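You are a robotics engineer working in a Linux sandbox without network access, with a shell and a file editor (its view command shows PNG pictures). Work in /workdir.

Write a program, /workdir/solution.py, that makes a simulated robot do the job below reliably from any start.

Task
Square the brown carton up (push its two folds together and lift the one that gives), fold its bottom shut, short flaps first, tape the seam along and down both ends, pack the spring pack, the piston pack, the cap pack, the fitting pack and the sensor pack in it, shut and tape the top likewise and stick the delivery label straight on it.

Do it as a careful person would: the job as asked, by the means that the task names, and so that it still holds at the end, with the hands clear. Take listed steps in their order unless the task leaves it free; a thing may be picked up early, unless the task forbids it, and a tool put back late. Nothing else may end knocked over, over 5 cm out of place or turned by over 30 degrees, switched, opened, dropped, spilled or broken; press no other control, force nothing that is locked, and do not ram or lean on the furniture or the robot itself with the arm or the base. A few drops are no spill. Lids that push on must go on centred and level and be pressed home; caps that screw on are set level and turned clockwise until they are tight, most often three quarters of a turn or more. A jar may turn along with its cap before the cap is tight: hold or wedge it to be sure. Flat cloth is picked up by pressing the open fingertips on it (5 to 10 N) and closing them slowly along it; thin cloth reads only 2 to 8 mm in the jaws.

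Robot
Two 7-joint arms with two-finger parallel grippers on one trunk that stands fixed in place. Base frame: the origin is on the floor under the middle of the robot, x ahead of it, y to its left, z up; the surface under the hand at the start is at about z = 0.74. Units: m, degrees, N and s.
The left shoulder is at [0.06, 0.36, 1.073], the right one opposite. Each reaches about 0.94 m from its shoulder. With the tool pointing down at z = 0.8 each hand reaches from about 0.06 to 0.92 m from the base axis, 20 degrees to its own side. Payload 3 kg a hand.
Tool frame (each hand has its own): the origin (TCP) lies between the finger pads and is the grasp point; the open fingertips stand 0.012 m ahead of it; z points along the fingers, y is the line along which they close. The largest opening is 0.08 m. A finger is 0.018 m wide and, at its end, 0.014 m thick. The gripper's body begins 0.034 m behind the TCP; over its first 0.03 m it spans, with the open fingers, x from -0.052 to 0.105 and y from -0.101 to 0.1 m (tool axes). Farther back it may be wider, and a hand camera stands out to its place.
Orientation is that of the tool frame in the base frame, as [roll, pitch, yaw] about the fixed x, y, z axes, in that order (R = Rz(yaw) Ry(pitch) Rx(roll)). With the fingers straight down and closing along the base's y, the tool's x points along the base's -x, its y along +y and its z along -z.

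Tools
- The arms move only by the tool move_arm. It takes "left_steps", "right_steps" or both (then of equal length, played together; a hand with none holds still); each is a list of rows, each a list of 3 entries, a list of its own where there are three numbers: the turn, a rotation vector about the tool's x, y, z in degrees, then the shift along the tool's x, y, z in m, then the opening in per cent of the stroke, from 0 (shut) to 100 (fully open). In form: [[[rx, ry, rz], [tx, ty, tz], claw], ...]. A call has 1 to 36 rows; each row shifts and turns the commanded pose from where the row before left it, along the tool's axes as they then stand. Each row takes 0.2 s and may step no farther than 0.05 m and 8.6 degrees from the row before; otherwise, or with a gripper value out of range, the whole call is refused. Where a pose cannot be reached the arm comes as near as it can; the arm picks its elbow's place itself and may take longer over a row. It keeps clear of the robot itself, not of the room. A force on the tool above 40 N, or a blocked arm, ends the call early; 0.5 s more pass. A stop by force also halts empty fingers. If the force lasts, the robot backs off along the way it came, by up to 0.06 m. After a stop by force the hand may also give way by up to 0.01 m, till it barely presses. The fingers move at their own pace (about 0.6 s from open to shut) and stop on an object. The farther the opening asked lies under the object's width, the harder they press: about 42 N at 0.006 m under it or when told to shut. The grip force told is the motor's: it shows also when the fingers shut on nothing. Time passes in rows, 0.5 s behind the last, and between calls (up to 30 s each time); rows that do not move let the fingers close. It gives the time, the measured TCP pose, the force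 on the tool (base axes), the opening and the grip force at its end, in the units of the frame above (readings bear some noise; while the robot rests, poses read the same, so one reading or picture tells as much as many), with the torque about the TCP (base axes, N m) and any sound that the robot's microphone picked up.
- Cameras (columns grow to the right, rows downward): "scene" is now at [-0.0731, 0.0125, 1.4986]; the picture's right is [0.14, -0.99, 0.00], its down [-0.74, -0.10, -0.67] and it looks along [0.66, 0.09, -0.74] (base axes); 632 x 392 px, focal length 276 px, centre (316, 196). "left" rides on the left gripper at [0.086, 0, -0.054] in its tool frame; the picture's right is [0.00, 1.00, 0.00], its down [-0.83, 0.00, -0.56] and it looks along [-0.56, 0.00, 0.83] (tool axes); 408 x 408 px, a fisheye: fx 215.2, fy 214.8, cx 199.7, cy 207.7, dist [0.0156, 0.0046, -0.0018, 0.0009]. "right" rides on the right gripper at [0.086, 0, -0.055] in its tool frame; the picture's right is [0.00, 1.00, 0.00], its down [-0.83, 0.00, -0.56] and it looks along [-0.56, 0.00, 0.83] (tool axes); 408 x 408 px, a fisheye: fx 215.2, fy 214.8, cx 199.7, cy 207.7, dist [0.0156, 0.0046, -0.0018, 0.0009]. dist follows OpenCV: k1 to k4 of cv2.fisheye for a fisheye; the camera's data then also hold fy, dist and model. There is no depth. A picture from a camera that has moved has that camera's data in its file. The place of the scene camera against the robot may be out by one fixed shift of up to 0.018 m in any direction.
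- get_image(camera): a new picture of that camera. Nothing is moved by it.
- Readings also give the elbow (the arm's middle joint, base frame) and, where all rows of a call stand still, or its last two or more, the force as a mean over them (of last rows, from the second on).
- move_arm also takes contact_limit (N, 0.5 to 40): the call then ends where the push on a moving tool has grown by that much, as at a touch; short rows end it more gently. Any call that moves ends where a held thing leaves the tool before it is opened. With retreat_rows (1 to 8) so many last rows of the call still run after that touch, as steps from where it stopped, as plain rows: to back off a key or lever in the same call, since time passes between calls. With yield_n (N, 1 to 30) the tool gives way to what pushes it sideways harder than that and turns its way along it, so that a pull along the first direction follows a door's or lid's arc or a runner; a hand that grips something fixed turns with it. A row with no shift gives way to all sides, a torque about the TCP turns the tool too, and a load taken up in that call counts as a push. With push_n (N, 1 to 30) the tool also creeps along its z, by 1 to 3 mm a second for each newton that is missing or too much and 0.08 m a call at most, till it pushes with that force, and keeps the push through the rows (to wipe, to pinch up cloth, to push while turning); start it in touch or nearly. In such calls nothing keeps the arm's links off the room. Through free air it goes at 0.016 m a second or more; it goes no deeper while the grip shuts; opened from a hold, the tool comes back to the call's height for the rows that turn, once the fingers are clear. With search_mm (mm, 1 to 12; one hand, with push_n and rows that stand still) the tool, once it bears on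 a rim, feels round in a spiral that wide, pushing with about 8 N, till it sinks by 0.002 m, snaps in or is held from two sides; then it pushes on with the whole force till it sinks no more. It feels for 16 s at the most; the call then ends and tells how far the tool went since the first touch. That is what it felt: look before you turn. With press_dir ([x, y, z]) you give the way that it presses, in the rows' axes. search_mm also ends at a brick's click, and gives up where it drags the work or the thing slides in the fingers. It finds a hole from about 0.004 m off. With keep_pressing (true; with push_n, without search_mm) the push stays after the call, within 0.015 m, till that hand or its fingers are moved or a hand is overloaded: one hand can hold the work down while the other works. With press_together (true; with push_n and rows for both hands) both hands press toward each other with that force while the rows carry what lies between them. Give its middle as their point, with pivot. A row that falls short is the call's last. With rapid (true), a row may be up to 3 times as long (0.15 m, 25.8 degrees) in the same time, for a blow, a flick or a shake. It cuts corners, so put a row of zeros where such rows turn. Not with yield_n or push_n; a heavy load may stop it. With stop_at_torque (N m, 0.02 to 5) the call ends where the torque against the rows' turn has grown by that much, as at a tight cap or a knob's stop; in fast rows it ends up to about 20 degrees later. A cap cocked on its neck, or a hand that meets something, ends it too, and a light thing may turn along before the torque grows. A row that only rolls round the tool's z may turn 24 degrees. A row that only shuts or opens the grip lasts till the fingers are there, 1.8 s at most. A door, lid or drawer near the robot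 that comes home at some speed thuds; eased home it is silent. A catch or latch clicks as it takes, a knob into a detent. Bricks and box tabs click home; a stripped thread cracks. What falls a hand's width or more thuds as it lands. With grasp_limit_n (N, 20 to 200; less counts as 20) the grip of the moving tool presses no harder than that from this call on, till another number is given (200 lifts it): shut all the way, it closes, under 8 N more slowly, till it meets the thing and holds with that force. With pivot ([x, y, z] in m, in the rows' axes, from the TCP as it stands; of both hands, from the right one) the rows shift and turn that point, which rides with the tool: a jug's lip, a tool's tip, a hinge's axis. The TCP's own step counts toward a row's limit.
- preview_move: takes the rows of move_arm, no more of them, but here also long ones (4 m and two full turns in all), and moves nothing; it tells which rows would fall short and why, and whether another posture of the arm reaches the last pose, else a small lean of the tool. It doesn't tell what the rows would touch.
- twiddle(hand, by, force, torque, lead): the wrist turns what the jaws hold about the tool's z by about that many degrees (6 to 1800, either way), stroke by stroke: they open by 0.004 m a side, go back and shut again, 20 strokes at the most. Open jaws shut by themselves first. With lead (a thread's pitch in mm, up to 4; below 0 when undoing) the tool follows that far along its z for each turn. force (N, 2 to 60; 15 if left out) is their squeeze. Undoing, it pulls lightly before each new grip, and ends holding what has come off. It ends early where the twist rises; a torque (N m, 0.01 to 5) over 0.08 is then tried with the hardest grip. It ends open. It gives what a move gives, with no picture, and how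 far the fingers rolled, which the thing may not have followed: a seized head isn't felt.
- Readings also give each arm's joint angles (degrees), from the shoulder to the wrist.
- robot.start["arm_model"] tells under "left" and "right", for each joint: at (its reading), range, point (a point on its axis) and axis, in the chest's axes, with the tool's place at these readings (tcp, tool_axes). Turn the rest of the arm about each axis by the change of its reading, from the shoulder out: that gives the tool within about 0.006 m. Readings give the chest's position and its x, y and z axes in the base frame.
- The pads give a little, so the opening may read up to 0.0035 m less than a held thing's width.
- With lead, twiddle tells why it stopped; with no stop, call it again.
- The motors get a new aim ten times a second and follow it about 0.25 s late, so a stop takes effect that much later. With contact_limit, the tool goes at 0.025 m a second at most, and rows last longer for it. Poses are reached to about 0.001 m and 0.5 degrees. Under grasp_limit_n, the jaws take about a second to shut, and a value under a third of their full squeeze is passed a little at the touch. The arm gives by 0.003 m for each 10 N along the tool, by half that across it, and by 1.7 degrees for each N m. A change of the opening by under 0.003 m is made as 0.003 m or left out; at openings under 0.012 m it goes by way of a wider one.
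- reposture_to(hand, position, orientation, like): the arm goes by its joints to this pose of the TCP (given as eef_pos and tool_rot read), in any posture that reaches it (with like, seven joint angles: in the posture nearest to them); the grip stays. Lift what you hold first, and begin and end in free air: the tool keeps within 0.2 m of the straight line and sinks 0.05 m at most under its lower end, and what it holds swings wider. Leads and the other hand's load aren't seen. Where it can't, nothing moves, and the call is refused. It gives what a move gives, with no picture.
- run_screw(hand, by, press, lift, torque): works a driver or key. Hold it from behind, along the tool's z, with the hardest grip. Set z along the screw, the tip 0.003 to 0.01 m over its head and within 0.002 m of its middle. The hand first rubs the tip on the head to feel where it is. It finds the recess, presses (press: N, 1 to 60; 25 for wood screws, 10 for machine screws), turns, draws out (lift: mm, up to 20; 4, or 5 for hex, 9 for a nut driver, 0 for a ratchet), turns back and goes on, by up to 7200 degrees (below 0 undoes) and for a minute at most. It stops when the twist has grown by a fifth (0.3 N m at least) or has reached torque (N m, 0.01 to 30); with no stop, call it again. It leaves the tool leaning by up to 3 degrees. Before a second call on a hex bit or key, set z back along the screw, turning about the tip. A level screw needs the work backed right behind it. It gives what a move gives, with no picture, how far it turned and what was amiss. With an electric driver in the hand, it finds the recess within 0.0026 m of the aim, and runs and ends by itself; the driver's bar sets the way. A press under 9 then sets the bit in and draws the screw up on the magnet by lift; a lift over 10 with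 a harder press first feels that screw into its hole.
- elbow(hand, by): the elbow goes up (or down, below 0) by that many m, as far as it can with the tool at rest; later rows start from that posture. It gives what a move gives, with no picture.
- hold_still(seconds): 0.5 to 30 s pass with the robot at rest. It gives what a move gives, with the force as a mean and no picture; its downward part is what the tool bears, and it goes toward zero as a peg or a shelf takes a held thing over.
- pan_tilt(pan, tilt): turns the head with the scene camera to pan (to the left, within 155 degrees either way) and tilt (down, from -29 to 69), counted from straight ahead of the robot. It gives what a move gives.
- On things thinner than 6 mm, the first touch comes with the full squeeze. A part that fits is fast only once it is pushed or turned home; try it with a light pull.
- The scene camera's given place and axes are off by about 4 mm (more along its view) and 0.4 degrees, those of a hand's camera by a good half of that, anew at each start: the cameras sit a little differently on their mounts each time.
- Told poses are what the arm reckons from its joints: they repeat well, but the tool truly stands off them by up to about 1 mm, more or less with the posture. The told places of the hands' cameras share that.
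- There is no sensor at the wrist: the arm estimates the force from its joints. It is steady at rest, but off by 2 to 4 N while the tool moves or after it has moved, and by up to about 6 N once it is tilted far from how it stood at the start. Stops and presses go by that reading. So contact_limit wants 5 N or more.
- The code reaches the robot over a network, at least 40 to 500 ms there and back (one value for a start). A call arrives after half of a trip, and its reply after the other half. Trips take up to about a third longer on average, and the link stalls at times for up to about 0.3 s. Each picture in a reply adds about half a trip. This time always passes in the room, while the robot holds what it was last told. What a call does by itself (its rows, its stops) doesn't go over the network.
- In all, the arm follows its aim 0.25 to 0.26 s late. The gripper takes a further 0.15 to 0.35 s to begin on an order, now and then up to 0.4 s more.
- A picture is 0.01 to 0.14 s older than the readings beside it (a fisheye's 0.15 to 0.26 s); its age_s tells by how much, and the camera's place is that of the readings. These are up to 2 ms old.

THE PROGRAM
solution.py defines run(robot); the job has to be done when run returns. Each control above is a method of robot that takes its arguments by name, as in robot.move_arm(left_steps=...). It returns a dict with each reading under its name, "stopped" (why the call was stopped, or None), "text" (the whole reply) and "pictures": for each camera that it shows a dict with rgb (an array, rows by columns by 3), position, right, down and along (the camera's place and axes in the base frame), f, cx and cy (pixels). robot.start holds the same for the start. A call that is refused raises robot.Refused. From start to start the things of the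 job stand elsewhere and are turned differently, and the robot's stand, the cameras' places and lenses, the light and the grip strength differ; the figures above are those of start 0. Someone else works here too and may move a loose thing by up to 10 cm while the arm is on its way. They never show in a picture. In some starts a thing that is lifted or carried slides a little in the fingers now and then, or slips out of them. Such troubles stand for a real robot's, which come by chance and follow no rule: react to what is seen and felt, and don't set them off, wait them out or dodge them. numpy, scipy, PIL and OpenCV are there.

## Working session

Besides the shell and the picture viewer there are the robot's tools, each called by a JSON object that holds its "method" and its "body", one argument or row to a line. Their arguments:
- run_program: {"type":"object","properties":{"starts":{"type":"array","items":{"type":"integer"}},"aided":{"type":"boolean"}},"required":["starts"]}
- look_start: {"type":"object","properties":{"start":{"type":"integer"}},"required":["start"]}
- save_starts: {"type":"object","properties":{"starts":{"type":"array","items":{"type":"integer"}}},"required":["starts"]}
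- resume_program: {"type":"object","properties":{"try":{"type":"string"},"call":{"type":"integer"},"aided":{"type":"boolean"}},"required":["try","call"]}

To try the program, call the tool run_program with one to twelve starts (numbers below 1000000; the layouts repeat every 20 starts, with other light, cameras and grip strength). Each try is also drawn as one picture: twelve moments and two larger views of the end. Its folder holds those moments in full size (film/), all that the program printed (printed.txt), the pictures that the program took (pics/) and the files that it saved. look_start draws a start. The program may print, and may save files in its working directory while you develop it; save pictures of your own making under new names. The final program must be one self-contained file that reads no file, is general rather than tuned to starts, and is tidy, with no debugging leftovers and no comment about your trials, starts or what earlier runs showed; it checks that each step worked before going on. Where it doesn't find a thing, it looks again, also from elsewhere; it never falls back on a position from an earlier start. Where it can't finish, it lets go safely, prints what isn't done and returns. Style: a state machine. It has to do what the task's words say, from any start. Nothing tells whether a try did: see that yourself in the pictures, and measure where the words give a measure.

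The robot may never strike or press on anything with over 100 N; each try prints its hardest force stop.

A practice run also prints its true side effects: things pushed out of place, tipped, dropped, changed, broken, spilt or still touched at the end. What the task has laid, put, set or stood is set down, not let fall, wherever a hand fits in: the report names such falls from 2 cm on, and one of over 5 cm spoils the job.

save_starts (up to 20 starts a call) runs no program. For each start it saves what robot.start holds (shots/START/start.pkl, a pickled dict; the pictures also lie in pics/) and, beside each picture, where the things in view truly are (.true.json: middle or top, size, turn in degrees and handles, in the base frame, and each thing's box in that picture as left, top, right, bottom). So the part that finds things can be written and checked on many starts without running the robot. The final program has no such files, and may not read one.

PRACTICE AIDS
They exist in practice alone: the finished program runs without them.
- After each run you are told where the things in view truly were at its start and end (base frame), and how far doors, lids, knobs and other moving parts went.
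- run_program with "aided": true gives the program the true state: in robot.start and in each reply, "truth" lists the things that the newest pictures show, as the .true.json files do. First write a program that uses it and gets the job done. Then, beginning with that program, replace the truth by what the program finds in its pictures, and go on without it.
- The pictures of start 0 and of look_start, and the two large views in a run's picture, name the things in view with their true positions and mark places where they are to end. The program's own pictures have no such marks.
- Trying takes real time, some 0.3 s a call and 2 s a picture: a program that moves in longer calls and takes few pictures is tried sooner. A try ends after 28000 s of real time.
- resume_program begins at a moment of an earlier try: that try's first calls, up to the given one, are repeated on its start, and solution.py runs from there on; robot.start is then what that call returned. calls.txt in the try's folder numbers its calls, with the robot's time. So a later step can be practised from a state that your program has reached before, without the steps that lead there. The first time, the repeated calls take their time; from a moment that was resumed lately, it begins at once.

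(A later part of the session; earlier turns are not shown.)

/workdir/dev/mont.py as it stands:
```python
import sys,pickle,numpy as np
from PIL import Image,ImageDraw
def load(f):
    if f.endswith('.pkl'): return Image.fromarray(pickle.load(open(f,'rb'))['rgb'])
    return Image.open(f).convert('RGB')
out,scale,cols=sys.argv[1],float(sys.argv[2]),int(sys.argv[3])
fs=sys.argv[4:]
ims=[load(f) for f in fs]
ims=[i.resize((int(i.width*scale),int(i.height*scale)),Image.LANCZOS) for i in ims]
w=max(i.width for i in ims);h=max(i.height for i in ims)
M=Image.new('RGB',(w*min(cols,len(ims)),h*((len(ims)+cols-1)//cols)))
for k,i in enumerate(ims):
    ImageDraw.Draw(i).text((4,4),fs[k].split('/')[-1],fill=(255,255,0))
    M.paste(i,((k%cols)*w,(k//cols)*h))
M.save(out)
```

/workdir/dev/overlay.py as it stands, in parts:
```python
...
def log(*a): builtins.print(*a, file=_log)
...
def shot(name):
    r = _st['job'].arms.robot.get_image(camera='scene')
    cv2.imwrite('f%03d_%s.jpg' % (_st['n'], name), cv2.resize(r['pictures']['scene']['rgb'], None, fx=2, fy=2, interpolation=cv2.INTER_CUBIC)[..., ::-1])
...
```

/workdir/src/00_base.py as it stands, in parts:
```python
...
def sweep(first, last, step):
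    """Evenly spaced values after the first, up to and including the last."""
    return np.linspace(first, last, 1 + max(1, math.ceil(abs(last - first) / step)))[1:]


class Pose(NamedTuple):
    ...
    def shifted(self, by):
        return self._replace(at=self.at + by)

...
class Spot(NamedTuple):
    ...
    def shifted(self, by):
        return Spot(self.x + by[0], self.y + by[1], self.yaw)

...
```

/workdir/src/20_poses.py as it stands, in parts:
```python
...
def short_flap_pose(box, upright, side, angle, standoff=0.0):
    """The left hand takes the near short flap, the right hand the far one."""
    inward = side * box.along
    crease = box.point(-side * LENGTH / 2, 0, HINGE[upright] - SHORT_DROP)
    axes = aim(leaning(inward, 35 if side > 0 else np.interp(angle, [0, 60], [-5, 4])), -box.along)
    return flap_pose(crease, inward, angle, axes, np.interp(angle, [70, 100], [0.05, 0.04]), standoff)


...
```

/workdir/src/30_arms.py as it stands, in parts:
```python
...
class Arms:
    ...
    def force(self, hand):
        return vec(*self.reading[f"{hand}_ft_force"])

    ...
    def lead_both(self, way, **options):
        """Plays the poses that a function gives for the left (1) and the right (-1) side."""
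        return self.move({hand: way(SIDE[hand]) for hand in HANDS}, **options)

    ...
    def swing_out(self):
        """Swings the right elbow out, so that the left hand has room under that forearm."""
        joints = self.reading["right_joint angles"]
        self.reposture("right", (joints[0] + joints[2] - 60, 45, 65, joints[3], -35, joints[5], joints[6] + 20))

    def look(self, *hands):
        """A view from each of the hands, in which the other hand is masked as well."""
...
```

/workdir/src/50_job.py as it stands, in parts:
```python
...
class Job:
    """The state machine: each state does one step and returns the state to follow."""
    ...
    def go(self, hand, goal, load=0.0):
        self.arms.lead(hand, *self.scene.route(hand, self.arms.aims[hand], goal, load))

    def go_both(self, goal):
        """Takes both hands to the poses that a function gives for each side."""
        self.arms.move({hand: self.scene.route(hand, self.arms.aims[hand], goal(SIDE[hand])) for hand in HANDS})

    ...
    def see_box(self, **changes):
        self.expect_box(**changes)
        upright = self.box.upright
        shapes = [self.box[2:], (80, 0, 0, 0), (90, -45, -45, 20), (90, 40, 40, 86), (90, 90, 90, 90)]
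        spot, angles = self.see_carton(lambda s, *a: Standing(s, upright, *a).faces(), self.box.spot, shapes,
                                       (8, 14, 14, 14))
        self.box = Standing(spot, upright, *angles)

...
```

{"method": "run_program", "body": {
  "starts": [1,7,6,13],
  "aided": true
}}

```text
start 1: the program ran to its end; ended at 428 s after 207 calls; force stops 1, the hardest at 48 N; side effects: none; picture: runs/055_start1/film.png
truly, at the start (base frame, m): brown carton middle [0.725, -0.19, 0.742], turned -90.0 degrees; spring pack middle [0.617, 0.024, 0.756], turned -76.0 degrees; brown carton inside top [0.68, -0.19, 0.823], turned -90.0 degrees; piston pack middle [0.62, 0.175, 0.755], turned 30.0 degrees; cap pack middle [0.726, 0.119, 0.761], turned 89.0 degrees; fitting pack middle [0.705, 0.005, 0.755], turned -95.0 degrees; sensor pack middle [0.84, -0.021, 0.758], turned -89.0 degrees; delivery label middle [0.815, 0.115, 0.815], turned -90.0 degrees; brown carton back bottom flap middle [0.634, -0.35, 0.751], turned to 0.0 degrees (shut 90.0, open 0.0); brown carton front bottom flap middle [0.634, -0.19, 0.742], turned to 0.0 degrees (shut 90.0, open 0.0); brown carton right bottom flap middle [0.637, -0.39, 0.745], turned to -0.0 degrees (shut 90.0, open 0.0); brown carton left bottom flap middle [0.638, -0.15, 0.748], turned to 0.0 degrees (shut 90.0, open 0.0); brown carton back wall middle [0.725, -0.35, 0.751], turned to 178.0 degrees (shut 90.0, open 0.0); label feeder middle [0.841, 0.115, 0.777], turned -90.0 degrees; brown carton left wall middle [0.725, -0.15, 0.748], turned to 2.0 degrees (shut 90.0, open 0.0); brown carton back top flap middle [0.816, -0.35, 0.751], turned to 0.0 degrees (shut 90.0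, open 0.0)
truly, at the end (base frame, m): brown carton middle [0.611, -0.339, 0.871], turned 25.0 degrees; spring pack middle [0.701, 0.229, 0.756], turned -77.0 degrees; brown carton inside top [0.576, -0.265, 0.916], turned 25.0 degrees; piston pack middle [0.62, 0.175, 0.755], turned 30.0 degrees; cap pack middle [0.599, 0.288, 0.761], turned 89.0 degrees; fitting pack middle [0.802, 0.25, 0.755], turned -95.0 degrees; sensor pack middle [0.7, 0.31, 0.758], turned -179.0 degrees; delivery label middle [0.815, 0.115, 0.815], turned -90.0 degrees; brown carton back bottom flap middle [0.547, -0.189, 0.963], turned to 0.7 degrees (shut 90.0, open 0.0); brown carton right bottom flap middle [0.66, -0.224, 0.944], turned to 49.9 degrees (shut 90.0, open 0.0); brown carton front bottom flap middle [0.624, -0.368, 0.947], turned to -52.7 degrees (shut 90.0, open 0.0); brown carton left bottom flap middle [0.496, -0.304, 0.946], turned to 47.5 degrees (shut 90.0, open 0.0); brown carton back wall middle [0.547, -0.188, 0.871], turned to 92.6 degrees (shut 90.0, open 0.0); brown carton right wall middle [0.689, -0.211, 0.871], turned to 87.4 degrees (shut 90.0, open 0.0); brown carton left wall middle [0.469, -0.316, 0.871], turned to 87.4 degrees (shut 90.0, open 0.0); brown carton right top flap middle [0.689, -0.212, 0.784], turned to -0.0 degrees (shut 90.0, open 0.0)
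truly, parts that move: brown carton back bottom flap turns from 90 (shut) to 0 (open) degrees: 0 at the start, -89.7 to 35.7 on the way, 0.7 at the end; brown carton front bottom flap turns from 90 (shut) to 0 (open) degrees: 0 at the start, -90.2 to 0.6 on the way, -52.7 at the end; brown carton right bottom flap turns from 90 (shut) to 0 (open) degrees: -0 at the start, -0 to 85.8 on the way, 49.9 at the end; brown carton left bottom flap turns from 90 (shut) to 0 (open) degrees: 0 at the start, 0 to 85.4 on the way, 47.5 at the end; brown carton back wall turns from 90 (shut) to 0 (open) degrees: 178 at the start, 46.9 to 178 on the way, 92.6 at the end; brown carton left wall turns from 90 (shut) to 0 (open) degrees: 2 at the start, 2 to 133.1 on the way, 87.4 at the end; brown carton back top flap turns from 90 (shut) to 0 (open) degrees: 0 at the start, -1.6 to 0.7 on the way, 0.5 at the end; brown carton front top flap turns from 90 (shut) to 0 (open) degrees: 0 at the start, 0 to 0.8 on the way, 0.8 at the end
[174] Trouble in state shut: stopped in row 8 (right hand): the force on the tool passed its limit at 48 N (the readings are from after the stop); the comma
[191] Trouble in state shut: the carton was not found
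[207] HALT the carton was not found
[207] halted
[207] real 806 s

start 7: the program ran to its end; ended at 440 s after 203 calls; force stops 0; side effects: none; picture: runs/055_start7/film.png
truly, at the start (base frame, m): brown carton middle [0.519, -0.173, 0.742], turned -81.0 degrees; spring pack middle [0.492, 0.226, 0.756], turned 97.0 degrees; brown carton inside top [0.475, -0.18, 0.823], turned -81.0 degrees; piston pack middle [0.405, 0.262, 0.755], turned 132.0 degrees; cap pack middle [0.534, 0.122, 0.761], turned -80.0 degrees; fitting pack middle [0.506, 0.011, 0.755], turned 79.0 degrees; sensor pack middle [0.62, 0.006, 0.758], turned -10.0 degrees; delivery label middle [0.655, 0.17, 0.815], turned -121.0 degrees; label feeder middle [0.677, 0.156, 0.777], turned -121.0 degrees; brown carton left wall middle [0.512, -0.134, 0.748], turned to 2.0 degrees (shut 90.0, open 0.0); brown carton left bottom flap middle [0.426, -0.147, 0.748], turned to 0.0 degrees (shut 90.0, open 0.0); brown carton front bottom flap middle [0.428, -0.188, 0.742], turned to 0.0 degrees (shut 90.0, open 0.0); brown carton back wall middle [0.544, -0.331, 0.751], turned to 178.0 degrees (shut 90.0, open 0.0); brown carton back bottom flap middle [0.454, -0.346, 0.751], turned to 0.0 degrees (shut 90.0, open 0.0); brown carton left top flap middle [0.599, -0.12, 0.748], turned to 0.0 degrees (shut 90.0, open 0.0); brown carton front top flap middle [0.609, -0.159, 0.742], turned to 0.0 degrees (shut 90.0, open 0.0)
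truly, at the end (base frame, m): brown carton middle [0.613, -0.25, 0.871], turned 28.0 degrees; spring pack middle [0.492, 0.226, 0.756], turned 97.0 degrees; piston pack middle [0.405, 0.262, 0.755], turned 132.0 degrees; cap pack middle [0.461, 0.329, 0.761], turned -35.0 degrees; fitting pack middle [0.441, 0.13, 0.755], turned 79.0 degrees; sensor pack middle [0.561, 0.289, 0.758], turned -9.0 degrees; delivery label middle [0.655, 0.17, 0.815], turned -121.0 degrees; brown carton front bottom flap middle [0.6, -0.225, 0.952], turned to 43.0 degrees (shut 90.0, open 0.0); brown carton back bottom flap middle [0.549, -0.129, 0.952], turned to 43.0 degrees (shut 90.0, open 0.0); brown carton left bottom flap middle [0.503, -0.215, 0.921], turned to 86.5 degrees (shut 90.0, open 0.0); brown carton left wall middle [0.467, -0.234, 0.871], turned to 89.9 degrees (shut 90.0, open 0.0); brown carton back wall middle [0.536, -0.105, 0.871], turned to 90.1 degrees (shut 90.0, open 0.0); brown carton right bottom flap middle [0.646, -0.139, 0.921], turned to 86.5 degrees (shut 90.0, open 0.0); brown carton left top flap middle [0.467, -0.234, 0.784], turned to 0.0 degrees (shut 90.0, open 0.0); brown carton front top flap middle [0.613, -0.249, 0.78], turned to 0.4 degrees (shut 90.0, open 0.0); brown carton back top flap middle [0.536, -0.105, 0.78], turned to 0.4 degrees (shut 90.0, open 0.0)
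truly, parts that move: brown carton left wall turns from 90 (shut) to 0 (open) degrees: 2 at the start, 2 to 133.5 on the way, 89.9 at the end; brown carton left bottom flap turns from 90 (shut) to 0 (open) degrees: 0 at the start, 0 to 89.5 on the way, 86.5 at the end; brown carton front bottom flap turns from 90 (shut) to 0 (open) degrees: 0 at the start, -90.2 to 85.7 on the way, 43 at the end; brown carton back wall turns from 90 (shut) to 0 (open) degrees: 178 at the start, 46.5 to 178 on the way, 90.1 at the end; brown carton back bottom flap turns from 90 (shut) to 0 (open) degrees: 0 at the start, -90.1 to 83.9 on the way, 43 at the end; brown carton left top flap turns from 90 (shut) to 0 (open) degrees: 0 at the start, 0 to 0 on the way, 0 at the end; brown carton front top flap turns from 90 (shut) to 0 (open) degrees: 0 at the start, 0 to 0.4 on the way, 0.4 at the end; brown carton back top flap turns from 90 (shut) to 0 (open) degrees: 0 at the start, -0.7 to 2.3 on the way, 0.4 at the end
[28] Trouble in state clear: the jaws did not close on what they were to hold
[174] Trouble in state tape: the box did not slide to its place
[203] HALT the box did not slide to its place
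[203] halted
[203] real 823 s

start 6: the program ran to its end; ended at 429 s after 192 calls; force stops 1, the hardest at 59 N; side effects: sp carton back bottom is still touched; picture: runs/055_start6/film.png
truly, at the start (base frame, m): brown carton middle [0.675, -0.24, 0.742], turned -90.0 degrees; spring pack middle [0.702, -0.047, 0.756], turned -79.0 degrees; brown carton inside top [0.63, -0.24, 0.823], turned -90.0 degrees; piston pack middle [0.57, 0.065, 0.755], turned -93.0 degrees; cap pack middle [0.658, 0.065, 0.761], turned -88.0 degrees; fitting pack middle [0.833, -0.071, 0.755], turned -179.0 degrees; sensor pack middle [0.558, 0.151, 0.758], turned -112.0 degrees; delivery label middle [0.765, 0.065, 0.815], turned -90.0 degrees; brown carton back bottom flap middle [0.584, -0.4, 0.751], turned to 0.0 degrees (shut 90.0, open 0.0); label feeder middle [0.791, 0.065, 0.777], turned -90.0 degrees; brown carton front bottom flap middle [0.584, -0.24, 0.742], turned to 0.0 degrees (shut 90.0, open 0.0); brown carton left bottom flap middle [0.588, -0.2, 0.748], turned to 0.0 degrees (shut 90.0, open 0.0); brown carton back wall middle [0.675, -0.4, 0.751], turned to 178.0 degrees (shut 90.0, open 0.0); brown carton left wall middle [0.675, -0.2, 0.748], turned to 2.0 degrees (shut 90.0, open 0.0)
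truly, at the end (base frame, m): brown carton middle [0.587, -0.297, 0.871], turned 4.0 degrees; spring pack middle [0.66, 0.191, 0.756], turned -81.0 degrees; brown carton inside top [0.581, -0.215, 0.916], turned 4.0 degrees; piston pack middle [0.56, 0.249, 0.755], turned -93.0 degrees; cap pack middle [0.598, 0.065, 0.761], turned -95.0 degrees; fitting pack middle [0.76, 0.188, 0.755], turned 96.0 degrees; sensor pack middle [0.558, 0.151, 0.758], turned -112.0 degrees; delivery label middle [0.765, 0.065, 0.815], turned -90.0 degrees; brown carton back bottom flap middle [0.581, -0.133, 0.963], turned to -0.3 degrees (shut 90.0, open 0.0); brown carton front bottom flap middle [0.59, -0.329, 0.947], turned to -52.6 degrees (shut 90.0, open 0.0); brown carton right bottom flap middle [0.675, -0.207, 0.945], turned to 48.2 degrees (shut 90.0, open 0.0); brown carton left bottom flap middle [0.493, -0.223, 0.945], turned to 48.3 degrees (shut 90.0, open 0.0); brown carton back wall middle [0.581, -0.133, 0.871], turned to 92.2 degrees (shut 90.0, open 0.0); brown carton right wall middle [0.706, -0.206, 0.871], turned to 87.8 degrees (shut 90.0, open 0.0); brown carton left wall middle [0.463, -0.224, 0.871], turned to 87.8 degrees (shut 90.0, open 0.0); brown carton front top flap middle [0.587, -0.3, 0.78], turned to -3.7 degrees (shut 90.0, open 0.0)
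truly, parts that move: brown carton back bottom flap turns from 90 (shut) to 0 (open) degrees: 0 at the start, -89.6 to 35.9 on the way, -0.3 at the end; brown carton front bottom flap turns from 90 (shut) to 0 (open) degrees: 0 at the start, -90.1 to 0.3 on the way, -52.6 at the end; brown carton left bottom flap turns from 90 (shut) to 0 (open) degrees: 0 at the start, 0 to 85.8 on the way, 48.3 at the end; brown carton back wall turns from 90 (shut) to 0 (open) degrees: 178 at the start, 46.9 to 178 on the way, 92.2 at the end; brown carton left wall turns from 90 (shut) to 0 (open) degrees: 2 at the start, 2 to 133.1 on the way, 87.8 at the end; brown carton left top flap turns from 90 (shut) to 0 (open) degrees: 0 at the start, 0 to 0 on the way, 0 at the end; brown carton front top flap turns from 90 (shut) to 0 (open) degrees: 0 at the start, -3.9 to 0.6 on the way, -3.7 at the end; brown carton back top flap turns from 90 (shut) to 0 (open) degrees: 0 at the start, -1.5 to 0.5 on the way, 0.5 at the end
[53] Trouble in state clear: stopped in row 5 (left hand): the held thing left the tool; the commanded pose is now the measured one
[176] Trouble in state shut: stopped in row 8 (right hand): the force on the tool passed its limit at 59 N (the readings are from after the stop); the comma
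[192] HALT the jaws did not close on what they were to hold
[192] halted
[192] real 751 s

start 13: the program ran to its end; ended at 324 s after 141 calls; force stops 0; side effects: none; picture: runs/055_start13/film.png
truly, at the start (base frame, m): brown carton middle [0.536, -0.172, 0.742], turned -85.0 degrees; spring pack middle [0.488, 0.286, 0.756], turned 34.0 degrees; brown carton inside top [0.492, -0.176, 0.823], turned -85.0 degrees; piston pack middle [0.543, 0.091, 0.755], turned 63.0 degrees; cap pack middle [0.629, 0.245, 0.761], turned 54.0 degrees; fitting pack middle [0.634, 0.141, 0.755], turned 30.0 degrees; sensor pack middle [0.735, 0.003, 0.758], turned -82.0 degrees; delivery label middle [0.75, 0.157, 0.815], turned -95.0 degrees; brown carton left wall middle [0.532, -0.132, 0.748], turned to 2.0 degrees (shut 90.0, open 0.0); brown carton left bottom flap middle [0.445, -0.141, 0.748], turned to 0.0 degrees (shut 90.0, open 0.0); brown carton front bottom flap middle [0.445, -0.181, 0.742], turned to 0.0 degrees (shut 90.0, open 0.0); brown carton left top flap middle [0.62, -0.124, 0.748], turned to 0.0 degrees (shut 90.0, open 0.0); brown carton back wall middle [0.552, -0.331, 0.751], turned to 178.0 degrees (shut 90.0, open 0.0); brown carton back bottom flap middle [0.461, -0.34, 0.751], turned to 0.0 degrees (shut 90.0, open 0.0); brown carton front top flap middle [0.627, -0.163, 0.742], turned to 0.0 degrees (shut 90.0, open 0.0); label feeder middle [0.775, 0.155, 0.777], turned -95.0 degrees
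truly, at the end (base frame, m): brown carton middle [0.636, -0.235, 0.871], turned 37.0 degrees; spring pack middle [0.488, 0.286, 0.756], turned 34.0 degrees; brown carton inside top [0.587, -0.17, 0.916], turned 37.0 degrees; piston pack middle [0.543, 0.091, 0.755], turned 63.0 degrees; cap pack middle [0.595, 0.245, 0.761], turned 54.0 degrees; fitting pack middle [0.634, 0.141, 0.755], turned 30.0 degrees; sensor pack middle [0.52, 0.188, 0.758], turned -83.0 degrees; delivery label middle [0.75, 0.157, 0.815], turned -95.0 degrees; brown carton right bottom flap middle [0.676, -0.104, 0.958], turned to 11.0 degrees (shut 90.0, open 0.0); brown carton left bottom flap middle [0.495, -0.237, 0.957], turned to 16.2 degrees (shut 90.0, open 0.0); brown carton right wall middle [0.682, -0.098, 0.871], turned to 92.1 degrees (shut 90.0, open 0.0); brown carton back bottom flap middle [0.517, -0.085, 0.952], turned to -42.6 degrees (shut 90.0, open 0.0); brown carton left wall middle [0.487, -0.244, 0.871], turned to 92.1 degrees (shut 90.0, open 0.0); brown carton front bottom flap middle [0.655, -0.261, 0.946], turned to -53.7 degrees (shut 90.0, open 0.0); brown carton back wall middle [0.533, -0.108, 0.871], turned to 87.9 degrees (shut 90.0, open 0.0); brown carton right top flap middle [0.682, -0.099, 0.784], turned to -0.4 degrees (shut 90.0, open 0.0)
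truly, parts that move: brown carton left wall turns from 90 (shut) to 0 (open) degrees: 2 at the start, 2 to 135.1 on the way, 92.1 at the end; brown carton left bottom flap turns from 90 (shut) to 0 (open) degrees: 0 at the start, -0.7 to 34.3 on the way, 16.2 at the end; brown carton front bottom flap turns from 90 (shut) to 0 (open) degrees: 0 at the start, -90.6 to 0.4 on the way, -53.7 at the end; brown carton left top flap turns from 90 (shut) to 0 (open) degrees: 0 at the start, -0.6 to 0 on the way, -0.6 at the end; brown carton back wall turns from 90 (shut) to 0 (open) degrees: 178 at the start, 45 to 178 on the way, 87.9 at the end; brown carton back bottom flap turns from 90 (shut) to 0 (open) degrees: 0 at the start, -90.1 to 0.2 on the way, -42.6 at the end; brown carton front top flap turns from 90 (shut) to 0 (open) degrees: 0 at the start, -0.7 to 0.8 on the way, -0.7 at the end; brown carton back top flap turns from 90 (shut) to 0 (open) degrees: 0 at the start, -5.7 to 6.8 on the way, -1.7 at the end
[118] Trouble in state shut: a long flap did not stay folded
[130] Trouble in state shut: a hand did not get to its pose
[132] Trouble in letting go: a hand did not get to its pose
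[141] HALT a hand did not get to its pose
[141] halted
[141] real 614 s
```

```bash
cd /workdir; for s in 1 6; do n=$(grep -m1 "==== shut" runs/055_start$s/log.txt | sed 's/.*call \([0-9]*\).*/\1/'); ./lg 055_start$s $((n+1)) $((n+26)); done
```

```text
# /workdir/runs/055_start1
159 314s see_carton>go_both:1631 L(554,-17,1140) R(552,-223,1140)
 SEE carton (640,-121)y-0.5 (88.0,-45.4,-45.3,-1.8) q0.77
163 322s go:1636 R(784,-121,1068) 
164 324s reposture_to swing_out>reposture:1637 R(784,-121,1068)
165 328s go_both:1638 L(487,-119,976) R(784,-123,978)
166 333s :1640 L(511,-119,979) R(762,-122,982) C=(641,-203,871)y2t90 C_right_B=44 C_left_B=43 C_left_wall=88 C_right_wall=88 C_back_wall=92
167 338s go_both:1646 L(596,75,943)F(1,-4,-0) R(640,-106,1022)F(4,-1,1) o0.0/19N
168 339s :1647 L(596,24,943) R(640,-105,971)F(4,-2,1) o0.0/19N
169 342s :1648 R(640,-105,914)F(4,-0,6) o0.0/19N C_left_B=84 C_right_B=85
170 346s :1649 L(596,-67,966)F(-3,0,4) miss3/1 C=(641,-217,871)y0t90 C_back_B=36 C_back_wall=90 C_left_wall=90 C_right_wall=90
171 348s :1650 R(638,-170,977) o0.0/18N C=(640,-220,871)y0t90 C_back_T=-2
172 349s :1651 L(595,-78,941) C=(638,-259,871)y0t90 C_back_B=2 C_left_B=48 C_right_B=52
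173 352s :1653 R(686,-319,947)F(4,0,0) miss54/2 q(-64,53,67,107,-2,52,85) STOP row 8 (right hand): the force on the tool passed its limit at 48 N (the readings are from after the C=(628,-353,863)y43t69 C_right_B=50 C_front_B=-53
     C=(626,-351,864)y43t70 C_right_wall=88 C_back_wall=92
!!!! Trouble in state shut: row 8 (right hand): the force on the tool passed its limit at 48 N (the readings are from after the stop)
175 353s release:1363 L(603,-39,962) R(685,-342,968) C=(615,-343,869)y38t80 C_back_B=1 C_left_wall=88
176 358s go_both:1363 L(501,260,1100) R(497,-500,1100) miss3/1 C=(611,-339,871)y25t90 
==== shut (call 176, real 677 s)
177 361s see_carton>go_both:1631 L(554,-16,1140)F(1,-3,-1) R(551,-223,1140) 
178 364s reposture_to ease>reposture:1631 L(554,-16,1141)
179 370s reposture_to ease>reposture:1631 R(551,-223,1140)
 SEE carton (537,-376)y-1.9 (83.0,2.3,47.6,6.8) q0.38
183 376s see_carton>go_both:1631 L(606,10,1140) R(516,-177,1140)
# /workdir/runs/055_start6
161 351s see_carton>go_both:1631 L(503,-78,1140) R(503,-285,1139)
 SEE carton (590,-181)y0.2 (87.9,-45.3,-44.9,0.4) q0.80
165 357s go:1636 R(734,-180,1068) 
166 360s reposture_to swing_out>reposture:1637 R(734,-180,1068)
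167 364s go_both:1638 L(439,-181,976) R(734,-182,979)
168 369s :1640 L(461,-181,979) R(713,-181,982) C=(592,-264,871)y2t90 C_right_B=44 C_left_B=44
169 374s go_both:1646 L(545,14,942) R(590,-165,1021) o0.0/28N
170 376s :1647 L(544,-36,942) R(590,-166,972) o0.0/28N
171 379s :1648 R(590,-166,913)F(-2,0,6) o0.0/28N C_left_B=85 C_right_B=85
172 384s :1649 L(544,-128,965)F(1,4,6) miss3/0 C=(592,-278,871)y0t90 C_back_B=36
173 385s :1650 R(590,-230,976) o0.0/28N
174 387s :1651 L(545,-139,940) C=(592,-319,871)y1t90 C_back_B=2 C_left_B=48 C_right_B=52
175 390s :1653 R(640,-385,949)F(0,-3,3) miss60/3 q(-74,48,68,113,1,57,78) STOP row 8 (right hand): the force on the tool passed its limit at 59 N (the readings are from after the C=(589,-298,871)y5t88 C_front_B=-76
!!!! Trouble in state shut: row 8 (right hand): the force on the tool passed its limit at 59 N (the readings are from after the stop)
177 392s release:1363 L(552,-102,961) R(640,-405,968) miss2/1 C=(589,-294,871)y4t90 C_front_B=-53
178 396s go_both:1363 L(506,259,1101) miss6/1 R(496,-496,1097) miss6/1 C_front_T=-4
==== shut (call 178, real 703 s)
179 400s see_carton>go_both:1631 L(503,-78,1140) R(503,-284,1140)
180 404s reposture_to ease>reposture:1631 L(503,-78,1140)
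181 410s reposture_to ease>reposture:1631 R(503,-285,1140)
 SEE carton (583,-216)y5.0 (86.7,1.6,1.9,60.0) q0.74
==== splay (call 184, real 724 s)
185 416s see_carton>go_both:1600 L(488,-120,1140) R(506,-327,1139)
```

```bash
cd /workdir; for s in 7 13; do n=$(grep -m1 "==== shut" runs/055_start$s/log.txt | sed 's/.*call \([0-9]*\).*/\1/'); ./lg 055_start$s $((n+1)) $((n+45)); done
```

```text
# /workdir/runs/055_start7
131 282s see_carton>go_both:1631 L(482,-106,1140) R(482,-313,1140)
132 284s reposture_to ease>reposture:1631 L(483,-106,1140)
 SEE carton (569,-211)y-0.2 (91.3,-41.1,-43.2,1.0) q0.74
136 292s go:1636 R(712,-213,1070) 
137 295s reposture_to swing_out>reposture:1637 R(712,-213,1070)
138 298s go_both:1638 L(419,-211,977) R(713,-212,978)
139 304s :1640 L(441,-211,979) R(692,-212,982) C=(569,-292,871)y2t90 C_right_B=44 C_left_B=44 C_left_wall=88 C_right_wall=88 C_back_wall=92
140 309s go_both:1646 L(525,-17,947) R(569,-195,1021) o0.0/17N
141 310s :1647 L(525,-68,947) R(569,-195,971) o0.0/17N
142 313s :1648 R(570,-196,913)F(1,1,4) o0.0/17N C_right_B=85 C_left_B=85
143 317s :1649 L(524,-158,966)F(0,2,6) miss3/1 C=(569,-301,871)y0t90 C_back_B=41 C_back_wall=90 C_right_wall=90 C_left_wall=90
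144 319s :1650 R(569,-259,975) o0.0/17N
145 321s :1651 L(524,-170,945)F(1,-0,9) miss4/0 C_back_B=80 C_left_B=89 C_right_B=89
146 323s :1653 R(614,-355,943) C_back_B=82 C_front_B=-49
147 328s :1654 R(614,-254,942)F(2,-5,8) C=(570,-296,871)y1t90 C_back_B=84 C_front_B=86 C_back_T=2
148 331s hold_still wait:1655
149 333s :1656 L(524,-124,985) R(614,-298,984) C_front_B=44 C_back_B=45 C_right_B=87 C_left_B=87
150 339s see_carton>go_both:1657 L(482,-108,1140) R(482,-315,1139)F(3,2,-2)
151 342s reposture_to ease>reposture:1657 L(482,-108,1140)
152 348s reposture_to ease>reposture:1657 R(483,-315,1139)
 SEE carton (566,-218)y2.0 (90.3,45.8,46.3,80.5) q0.88
==== tape (call 155, real 667 s)
156 354s slide_box>go_both:1710 L(562,-112,911) R(570,-324,911)
157 357s slide_box:1710 L(480,-108,911) R(580,-294,911) C=(611,-250,871)y28t90 
158 360s see_carton>go_both:1710 L(405,-150,1141) R(501,-332,1141)
 SEE carton (573,-180)y27.5 (90.5,46.2,46.8,79.2) q0.93
162 367s slide_box>go_both:1710 L(525,-87,912) R(623,-275,910)
163 370s slide_box:1710 L(480,-107,910) R(580,-295,910)
164 374s see_carton>go_both:1710 L(404,-150,1141) R(502,-333,1140)
 SEE carton (575,-181)y27.6 (90.8,45.3,46.8,78.3) q0.92
168 379s slide_box>go_both:1710 L(525,-88,910) R(623,-274,910)
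169 383s slide_box:1710 L(480,-107,910) R(579,-293,910)
170 386s see_carton>go_both:1710 L(405,-149,1140) R(501,-332,1139)F(3,2,0)
 SEE carton (574,-179)y27.9 (90.8,45.2,46.4,78.1) q0.92
!!!! Trouble in state tape: the box did not slide to its place
175 389s release:1363 L(405,-149,1140) R(501,-332,1139)F(3,2,0)
# /workdir/runs/055_start13
91 194s see_carton>go_both:1631 L(492,-78,1141) R(494,-285,1140)
 SEE carton (581,-181)y0.7 (89.1,-41.6,-42.2,3.2) q0.75
95 201s go:1636 R(722,-180,1069) 
96 204s reposture_to swing_out>reposture:1637 R(722,-180,1069)
97 207s go_both:1638 L(434,-182,976) R(722,-179,980)
98 213s :1640 L(452,-182,978) R(704,-179,982) C=(615,-250,872)y48t90 C_right_B=11 C_front_B=-54 C_back_B=-54 C_left_wall=65 C_right_wall=65 C_back_wall=115
99 218s go_both:1646 L(534,12,945) R(580,-166,1021) o0.0/17N C=(596,-230,900)y47t102
100 219s :1647 L(535,-37,946)F(2,2,4) R(581,-166,971) o0.0/17N C=(612,-256,882)y50t94 C_back_B=-60 C_back_wall=113 C_right_wall=67 C_left_wall=67
101 222s :1648 R(582,-166,914)F(2,0,6) miss3/1 o0.0/18N C=(612,-255,871)y50t90 C_back_B=-64 C_front_B=-63 C_back_T=7
102 226s :1649 L(536,-124,966)F(-1,13,12) miss6/1 C=(633,-301,871)y43t90 C_back_B=-46 C_back_wall=97 C_right_B=19 C_right_wall=83 C_back_T=-6 C_front_B=-53 C_left_wall=83
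103 227s :1650 R(582,-229,976) o0.0/18N C=(637,-305,871)y43t90 C_back_B=-49 C_back_T=-4
104 229s :1651 L(537,-139,946)F(2,5,14) miss6/1 C=(646,-325,871)y43t90 C_back_B=-65 C_right_B=11
105 231s :1653 R(632,-332,948)F(16,-12,6) miss9/1 C=(667,-285,871)y35t90 C_front_B=-78 C_back_wall=70 C_left_B=4 C_left_wall=110 C_back_T=-1
106 236s :1654 R(636,-236,948)F(26,-21,17) miss19/1 q(-63,45,70,120,8,42,82) C=(679,-237,883)y31t96 C_back_B=-56 C_front_B=-90 C_back_wall=45 C_left_B=34 C_right_wall=135 C_left_wall=135
107 238s hold_still wait:1655
108 241s :1656 L(535,-94,984) R(627,-269,984) C=(648,-250,871)y34t87 C_back_B=-42 C_front_B=-54 C_back_wall=80 C_left_B=16 C_left_wall=100 C_right_wall=100
109 246s see_carton>go_both:1657 L(494,-78,1140) R(495,-286,1138) C=(636,-235,871)y37t90 C_left_wall=92 C_back_wall=88 C_right_wall=92
110 252s reposture_to ease>reposture:1657 R(495,-287,1138)
 SEE carton (565,-164)y17.9 (82.7,38.6,26.0,86.0) q0.30
114 259s see_carton>go_both:1657 L(544,-50,1139) R(459,-240,1140)
 SEE carton (584,-171)y36.5 (92.7,-42.7,-54.5,15.8) q0.89
!!!! Trouble in state shut: a long flap did not stay folded
119 269s release:1363 L(543,-50,1139) R(459,-240,1140)
120 272s go_both:1363 L(499,260,1101) R(500,-500,1101)
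==== shut (call 120, real 516 s)
121 276s see_carton>go_both:1631 L(453,-140,1140) R(576,-306,1139)
122 279s reposture_to ease>reposture:1631 L(453,-140,1140)
123 280s reposture_to ease>reposture:1631 R(576,-305,1139)
 SEE carton (584,-172)y36.3 (92.6,-44.6,-53.4,15.4) q0.84
127 285s go:1636 R(690,-95,1074)
128 292s reposture_to swing_out>reposture:1637 R(690,-95,1074)
129 295s go_both:1638 L(470,-232,1060) miss83/10 q(57,34,9,75,-37,77,101) R(689,-96,1046) miss63/0 q(-29,45,71,89,-44,74,11) {'left hand out of reach, approached as far as the arm can': 'row 10 (row 10: the arm would meet the other arm; short by 0.014 m and 5.
!!!! Trouble in state shut: a hand did not get to its pose
131 296s release:1363 L(470,-231,1061) R(689,-96,1046)
132 298s go_both:1363 L(472,-216,1061) miss478/40 q(55,30,9,80,-36,74,100) R(672,-133,1051) miss408/33 q(-40,49,81,96,-50,77,16) {'left hand out of reach, approached as far as the arm can': 'row 2 (row 2: the arm would meet the other arm; short by 0.031 m and 
!!!! Trouble in letting go: a hand did not get to its pose
==== shut (call 132, real 567 s)
133 302s see_carton>go_both:1631 L(451,-142,1141) miss2/0 R(574,-307,1140)
134 310s reposture_to ease>reposture:1631 R(574,-306,1140)
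```

```bash
cd /workdir; grep -v "^ " runs/027*/log.txt | cut -c1-230; python3 dev/mont.py v/a.png 1 2 runs/027*/pics/*scene*.png 2>/dev/null; ls runs/027*/pics | head -20
```

```text
above t=188.7 FL [1.6, 0.9, 0.4] FR [1.7, -1.4, 0.7] C=[0.613, -0.215, 0.871] yaw 4 tilt 90 back_B=-45.7 front_B=-45.4 left_B=51.8 left_wall=86.5 right_B=45.3 right_wall=86.5
H 0.05 t=190.2 FL [1.6, 1.3, 0.6] FR [1.2, -0.2, -0.2] C=[0.614, -0.216, 0.871] yaw 4 tilt 90 back_B=-45.7 front_B=-45.4 left_B=51.8 left_wall=86.1 right_B=45.9 right_wall=86.1
H 0.04 t=191.3 FL [1.6, 1.0, 0.7] FR [0.3, 0.9, 4.2] C=[0.619, -0.22, 0.871] yaw 6 tilt 90 back_B=-45.7 front_B=-45.3 left_B=55 left_wall=84.6 right_B=54.9 right_wall=84.6
H 0.03 t=192.3 FL [1.6, 1.0, 0.8] FR [1.5, -1.3, 4.0] C=[0.619, -0.22, 0.871] yaw 6 tilt 90 back_B=-45.7 front_B=-45.3 left_B=62.9 left_wall=84.5 right_B=62.8 right_wall=84.5
H 0.02 t=193.3 FL [1.5, 1.0, 0.7] FR [1.3, -1.3, 3.0] C=[0.619, -0.22, 0.871] yaw 6 tilt 90 back_B=-45.7 front_B=-45.3 left_B=70.3 left_wall=84.5 right_B=70.3 right_wall=84.5
H 0.01 t=194.3 FL [1.5, 1.0, 0.7] FR [0.1, -0.1, 4.3] C=[0.619, -0.219, 0.871] yaw 6 tilt 90 back_B=-45.7 front_B=-45.3 left_B=77.8 left_wall=84.5 right_B=77.7 right_wall=84.5
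H 0.004 t=195.3 FL [1.6, 1.1, 0.8] FR [0.9, 0.1, 5.0] C=[0.619, -0.219, 0.871] yaw 6 tilt 90 back_B=-45.7 front_B=-45.3 left_B=81.5 left_wall=84.5 right_B=81.5 right_wall=84.5
H 0 t=196.2 FL [1.6, 1.0, 0.8] FR [1.6, 1.1, 11.1] C=[0.619, -0.22, 0.871] yaw 6 tilt 90 back_B=-45.7 front_B=-45.3 left_B=81.8 left_wall=84.6 right_B=81.6 right_wall=84.6
F -10 t=198.2 FL [1.2, 4.9, 0.1] FR [0.2, -2.1, 7.6] C=[0.621, -0.219, 0.871] yaw 6 tilt 90 back_B=-16.3 front_B=-45.3 left_B=83.6 left_wall=86.7 right_B=83 right_wall=86.7
F 10 t=199.6 FL [0.2, 4.9, 1.5] FR [0.2, -2.0, 5.8] C=[0.621, -0.22, 0.871] yaw 6 tilt 90 back_B=3.9 front_B=-45.3 left_B=84 left_wall=87.9 right_B=83.7 right_wall=87.9
F 25 t=201.0 FL [0.4, 4.7, 2.6] FR [0.4, -1.1, 3.9] C=[0.622, -0.221, 0.871] yaw 6 tilt 90 back_B=17.5 front_B=-45.3 left_B=84.6 left_wall=88.9 right_B=84.6 right_wall=88.9
F 40 t=202.4 FL [-0.5, 4.2, 4.3] FR [1.3, -0.4, 2.5] C=[0.622, -0.223, 0.871] yaw 5 tilt 90 back_B=30.7 front_B=-45.3 left_B=85.1 left_wall=89.8 right_B=85.2 right_wall=89.8
F 55 t=203.9 FL [1.4, 3.6, 9.2] FR [0.7, 0.2, 0.4] C=[0.622, -0.225, 0.871] yaw 5 tilt 90 back_B=39.2 back_T=-0.9 front_B=-45.3 left_B=86 left_wall=89.9 right_B=86.1 right_wall=89.9
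H out t=205.7 FL [1.7, 3.6, 8.5] FR [1.6, -1.0, -0.9] C=[0.622, -0.225, 0.871] yaw 5 tilt 90 back_B=39.6 back_T=-0.9 front_B=-45.3 left_B=86.1 left_wall=89.9 right_B=86.2 right_wall=89.9
F 70 t=206.7 FL [0.9, 3.2, 10.0] FR [1.4, -1.2, -1.2] C=[0.623, -0.226, 0.871] yaw 5 tilt 90 back_B=51.7 back_T=-2 front_B=-45.3 left_B=87.2 left_wall=89.9 right_B=87.3 right_wall=89.9
F 85 t=207.7 FL [2.8, 1.6, 10.5] FR [0.9, -1.2, -1.6] C=[0.622, -0.224, 0.871] yaw 5 tilt 90 back_B=73.3 back_T=-0.6 front_B=-45.3 left_B=88.7 left_wall=89.9 right_B=88.7 right_wall=89.9
F 90 t=208.7 FL [3.9, 1.2, 9.4] FR [0.9, -1.2, -1.6] C=[0.622, -0.224, 0.871] yaw 5 tilt 90 back_B=79.4 back_T=-0.6 front_B=-45.3 left_B=89.1 left_wall=89.9 right_B=89.1 right_wall=89.9
G beside t=211.1 FL [3.6, 1.1, 7.9] FR [0.5, -1.5, -0.5] C=[0.622, -0.224, 0.871] yaw 5 tilt 90 back_B=80.5 front_B=-45.4 left_B=89.1 left_wall=89.9 right_B=89.1 right_wall=89.9
G -10 t=213.1 FL [2.7, 3.4, 7.8] FR [0.5, -2.9, -1.5] C=[0.622, -0.224, 0.871] yaw 5 tilt 90 back_B=80.9 left_B=89.2 left_wall=89.9 right_B=89.2 right_wall=89.9
G 25 t=214.5 FL [2.4, 4.1, 7.8] FR [1.4, -5.4, -2.0] C=[0.622, -0.223, 0.871] yaw 5 tilt 90 back_B=81.2 front_B=31.3 left_B=89.2 left_wall=89.9 right_B=89.2 right_wall=89.9
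G 55 t=215.9 FL [1.4, 6.3, 6.8] FR [2.2, -6.2, 1.6] C=[0.622, -0.221, 0.871] yaw 5 tilt 90 back_B=82 back_T=1.4 front_B=54.5 left_B=89.2 left_wall=90 right_B=89.2 right_wall=90
G 75 t=217.4 FL [1.5, 5.7, 7.1] FR [0.5, -4.5, 3.0] C=[0.622, -0.221, 0.871] yaw 5 tilt 90 back_B=82.3 back_T=1.8 front_B=71.2 left_B=89.3 left_wall=90 right_B=89.2 right_wall=90.1
G 90 t=218.8 FL [2.4, 5.1, 6.3] FR [-0.7, -3.4, 6.0] C=[0.622, -0.221, 0.871] yaw 5 tilt 90 back_B=82.3 back_T=1.8 front_B=83.7 left_B=89.3 left_wall=90 right_B=89.3 right_wall=90.1
free t=222.2 FL [2.5, 0.4, 0.0] FR [1.6, 0.5, -1.2] C=[0.622, -0.222, 0.871] yaw 6 tilt 90 back_B=40.1 front_B=38.5 front_T=0.7 left_B=86.1 left_wall=89.9 right_B=86.2 right_wall=89.9
real 87.38538908958435
130_scene.json
130_scene.png
133_scene.json
133_scene.png
141_scene.json
141_scene.png
147_scene.json
147_scene.png
152_scene.json
152_scene.png
154_scene.json
154_scene.png
160_scene.json
160_scene.png
162_scene.json
162_scene.png
```

```bash
cd /workdir; ./lg 055_start13 66 92; ls runs/055_start13/film; for s in 1 6 7; do ./lg 055_start$s | grep -B22 -m1 "==== shut" | grep "C=\|wall"; done
```

```text
# /workdir/runs/055_start13
66 138s go_alone>go_both:1584 L(420,-214,894) R(500,-500,1101)
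67 139s :1585 L(471,-211,894)
68 141s grip>jaws:1586 L(471,-211,894) o3.2/22N
69 147s :1591 L(609,-103,1000) o3.2/22N C=(560,-255,881)y0t87 C_back_B=-2 C_back_wall=108 C_right_wall=72 C_left_wall=72
70 148s :1592 L(610,-102,983)F(4,-0,6) miss5/0 o3.2/22N C=(562,-258,872)y0t90 
71 151s jaws:1593 L(610,-102,983) miss5/0
==== splay (call 71, real 275 s)
72 154s see_carton>go_both:1600 L(491,-77,1136) miss5/0 R(493,-283,1140)
73 157s reposture_to ease>reposture:1600 L(491,-77,1135)
 SEE carton (584,-181)y0.1 (71.3,1.8,2.1,0.6) q0.94
77 161s go_both:1607 L(643,-103,1032) R(524,-258,1032)
78 162s :1608 L(644,-103,983) R(524,-258,982)
79 164s grip>jaws:1609 L(644,-103,982)F(2,4,0) o3.2/22N R(524,-258,982) o3.2/21N
80 166s :1611 L(614,-98,982) o3.2/22N R(545,-262,982) o3.2/22N C=(583,-262,872)y0t90 C_back_wall=89 C_left_wall=91 C_right_wall=91
81 170s :1613 L(615,-38,922)F(1,10,8) miss3/0 o3.2/22N R(545,-322,922)F(1,-6,7) miss2/1 o3.2/22N C_back_B=-90 C_front_B=-90
82 178s hold_still wait:1615
83 181s :1616 L(615,-58,967)F(1,6,4) o3.2/22N R(546,-302,966)F(2,-4,1) o3.2/23N C_back_B=-42 C_front_B=-42
84 183s jaws:1618 L(614,-59,965) R(545,-301,965)
85 184s :1620 L(614,-20,1009) R(545,-341,1009)
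86 187s see_carton>go_both:1621 L(493,-77,1140) R(493,-283,1140)
87 189s reposture_to ease>reposture:1621 L(493,-77,1140)
 SEE carton (580,-180)y0.5 (89.3,-41.3,-42.0,3.0) q0.75
==== shut (call 90, real 366 s)
91 194s see_carton>go_both:1631 L(492,-78,1141) R(494,-285,1140)
00_0s.png
01_45s.png
02_65s.png
03_83s.png
04_106s.png
05_133s.png
06_148s.png
07_179s.png
08_213s.png
09_252s.png
10_295s.png
11_324s.png
138 268s :1591 L(672,-45,999) o3.4/24N C=(617,-198,884)y-1t87 C_back_B=-2 C_back_wall=108 C_right_wall=72 C_left_wall=72
139 270s :1592 L(672,-45,979) o3.4/24N C=(618,-200,871)y0t90 
147 282s grip>jaws:1609 L(703,-47,982) o3.4/24N R(586,-206,981) o3.1/24N C=(618,-202,871)y0t89 C_front_B=-3
148 283s :1611 L(675,-39,981) o3.4/24N R(606,-202,982) o3.1/24N C=(638,-202,871)y0t89 C_front_B=1 C_back_wall=91 C_right_wall=89 C_left_wall=89
140 304s :1591 L(620,-104,999) o3.2/39N C=(567,-258,882)y0t87 C_back_B=-2 C_back_wall=107 C_right_wall=73 C_left_wall=73
141 305s :1592 L(619,-105,981) miss2/0 o3.2/39N C=(567,-261,871)y0t90 
149 320s grip>jaws:1609 L(647,-106,982) o3.2/39N R(532,-266,982) o3.1/39N C=(567,-263,871)y0t90 C_front_B=-3
150 321s :1611 L(624,-98,983) o3.2/39N R(555,-262,982) o3.1/39N C=(590,-262,871)y0t90 C_back_wall=91 C_left_wall=89 C_right_wall=89
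110 236s :1591 L(598,-133,999) o3.3/23N C=(546,-286,882)y-1t87 C_back_B=-2 C_back_wall=107 C_right_wall=73 C_left_wall=73
111 237s :1592 L(598,-133,981)F(2,-1,3) o3.3/22N C=(548,-290,871)y0t90 
120 252s :1611 L(603,-129,982) o3.3/22N R(536,-291,982) o3.3/22N C=(571,-292,871)y0t90 C_back_wall=90 C_left_wall=90 C_right_wall=90Exception ignored on flushing sys.stdout:
BrokenPipeError: [Errno 32] Broken pipe
```

View /workdir/runs/055_start13/film.png

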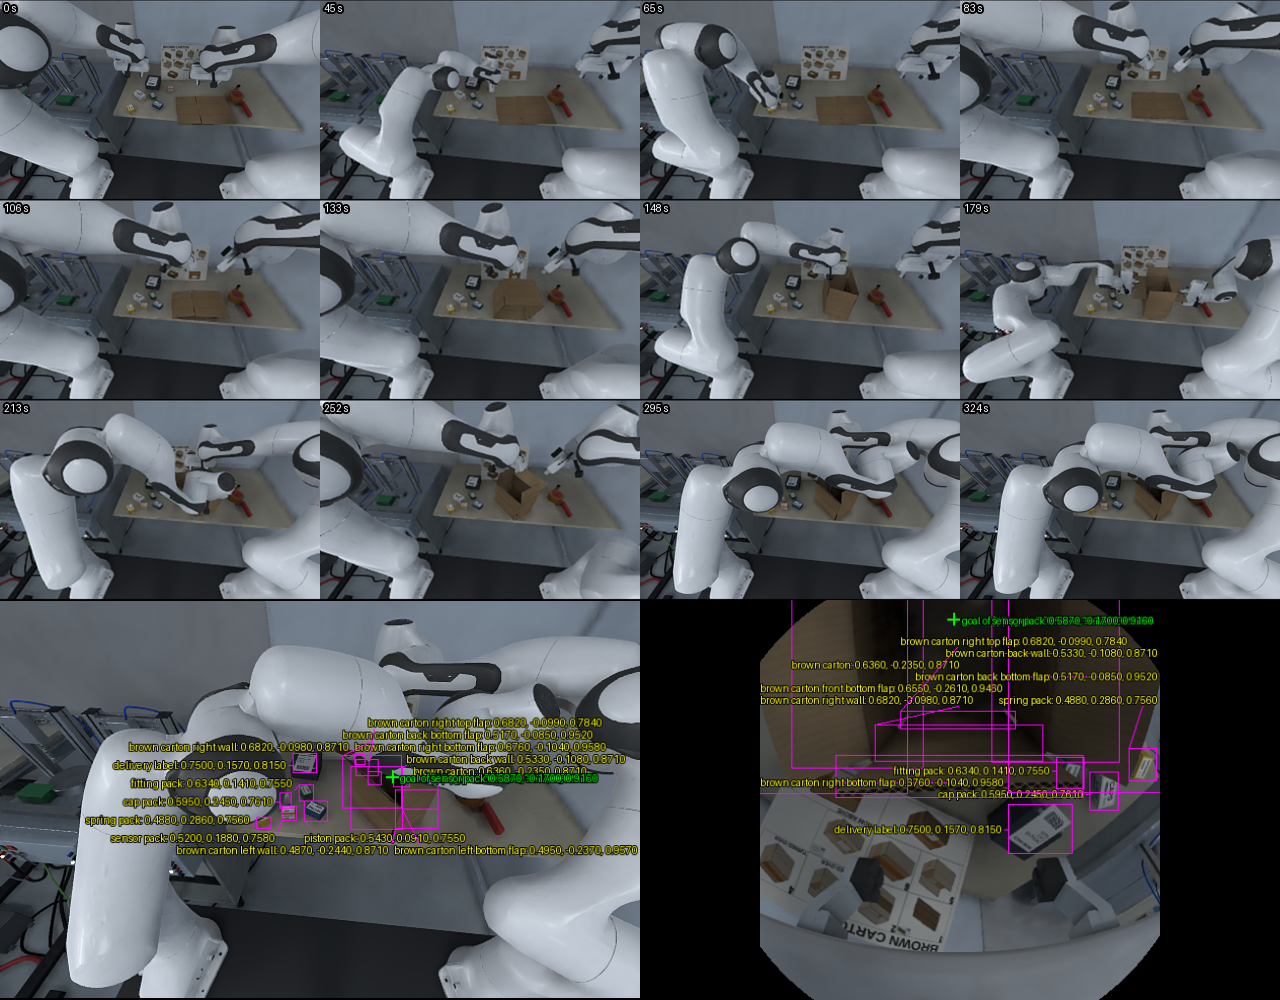

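```bash
cd /workdir; cat > dev/x1.py <<'EOF'

def shut(self):
    self.see_box()
    box, upright, arms = self.box.spot, self.box.upright, self.arms
    first = min(self.box.short, 40) - 5
    self.go("right", short_flap_pose(box, upright, -1, first, 0.008).shifted(0.09 * Z))
    arms.swing_out()
    self.go_both(lambda side: short_flap_pose(box, upright, side, first, 0.008))
    shot('a')
    A = sweep(first, 98, 7)
    for k in range(0, 10, 2):
        arms.lead_both(lambda side: [short_flap_pose(box, upright, side, angle) for angle in A[k:k+2]], step=0.015)
        log('ang', A[k+1], arms.force('left'), arms.force('right')); shot('b')
    arms.look('left', 'right')
    raise Halt
Job.shut = shut
EOF
./build resume=055_start13:90 extra=dev/x1.py
```

```text
['align', 'clear', 'crack', 'label', 'pack', 'shut', 'splay', 'square', 'stand', 'survey', 'tape', 'turn_over']
```

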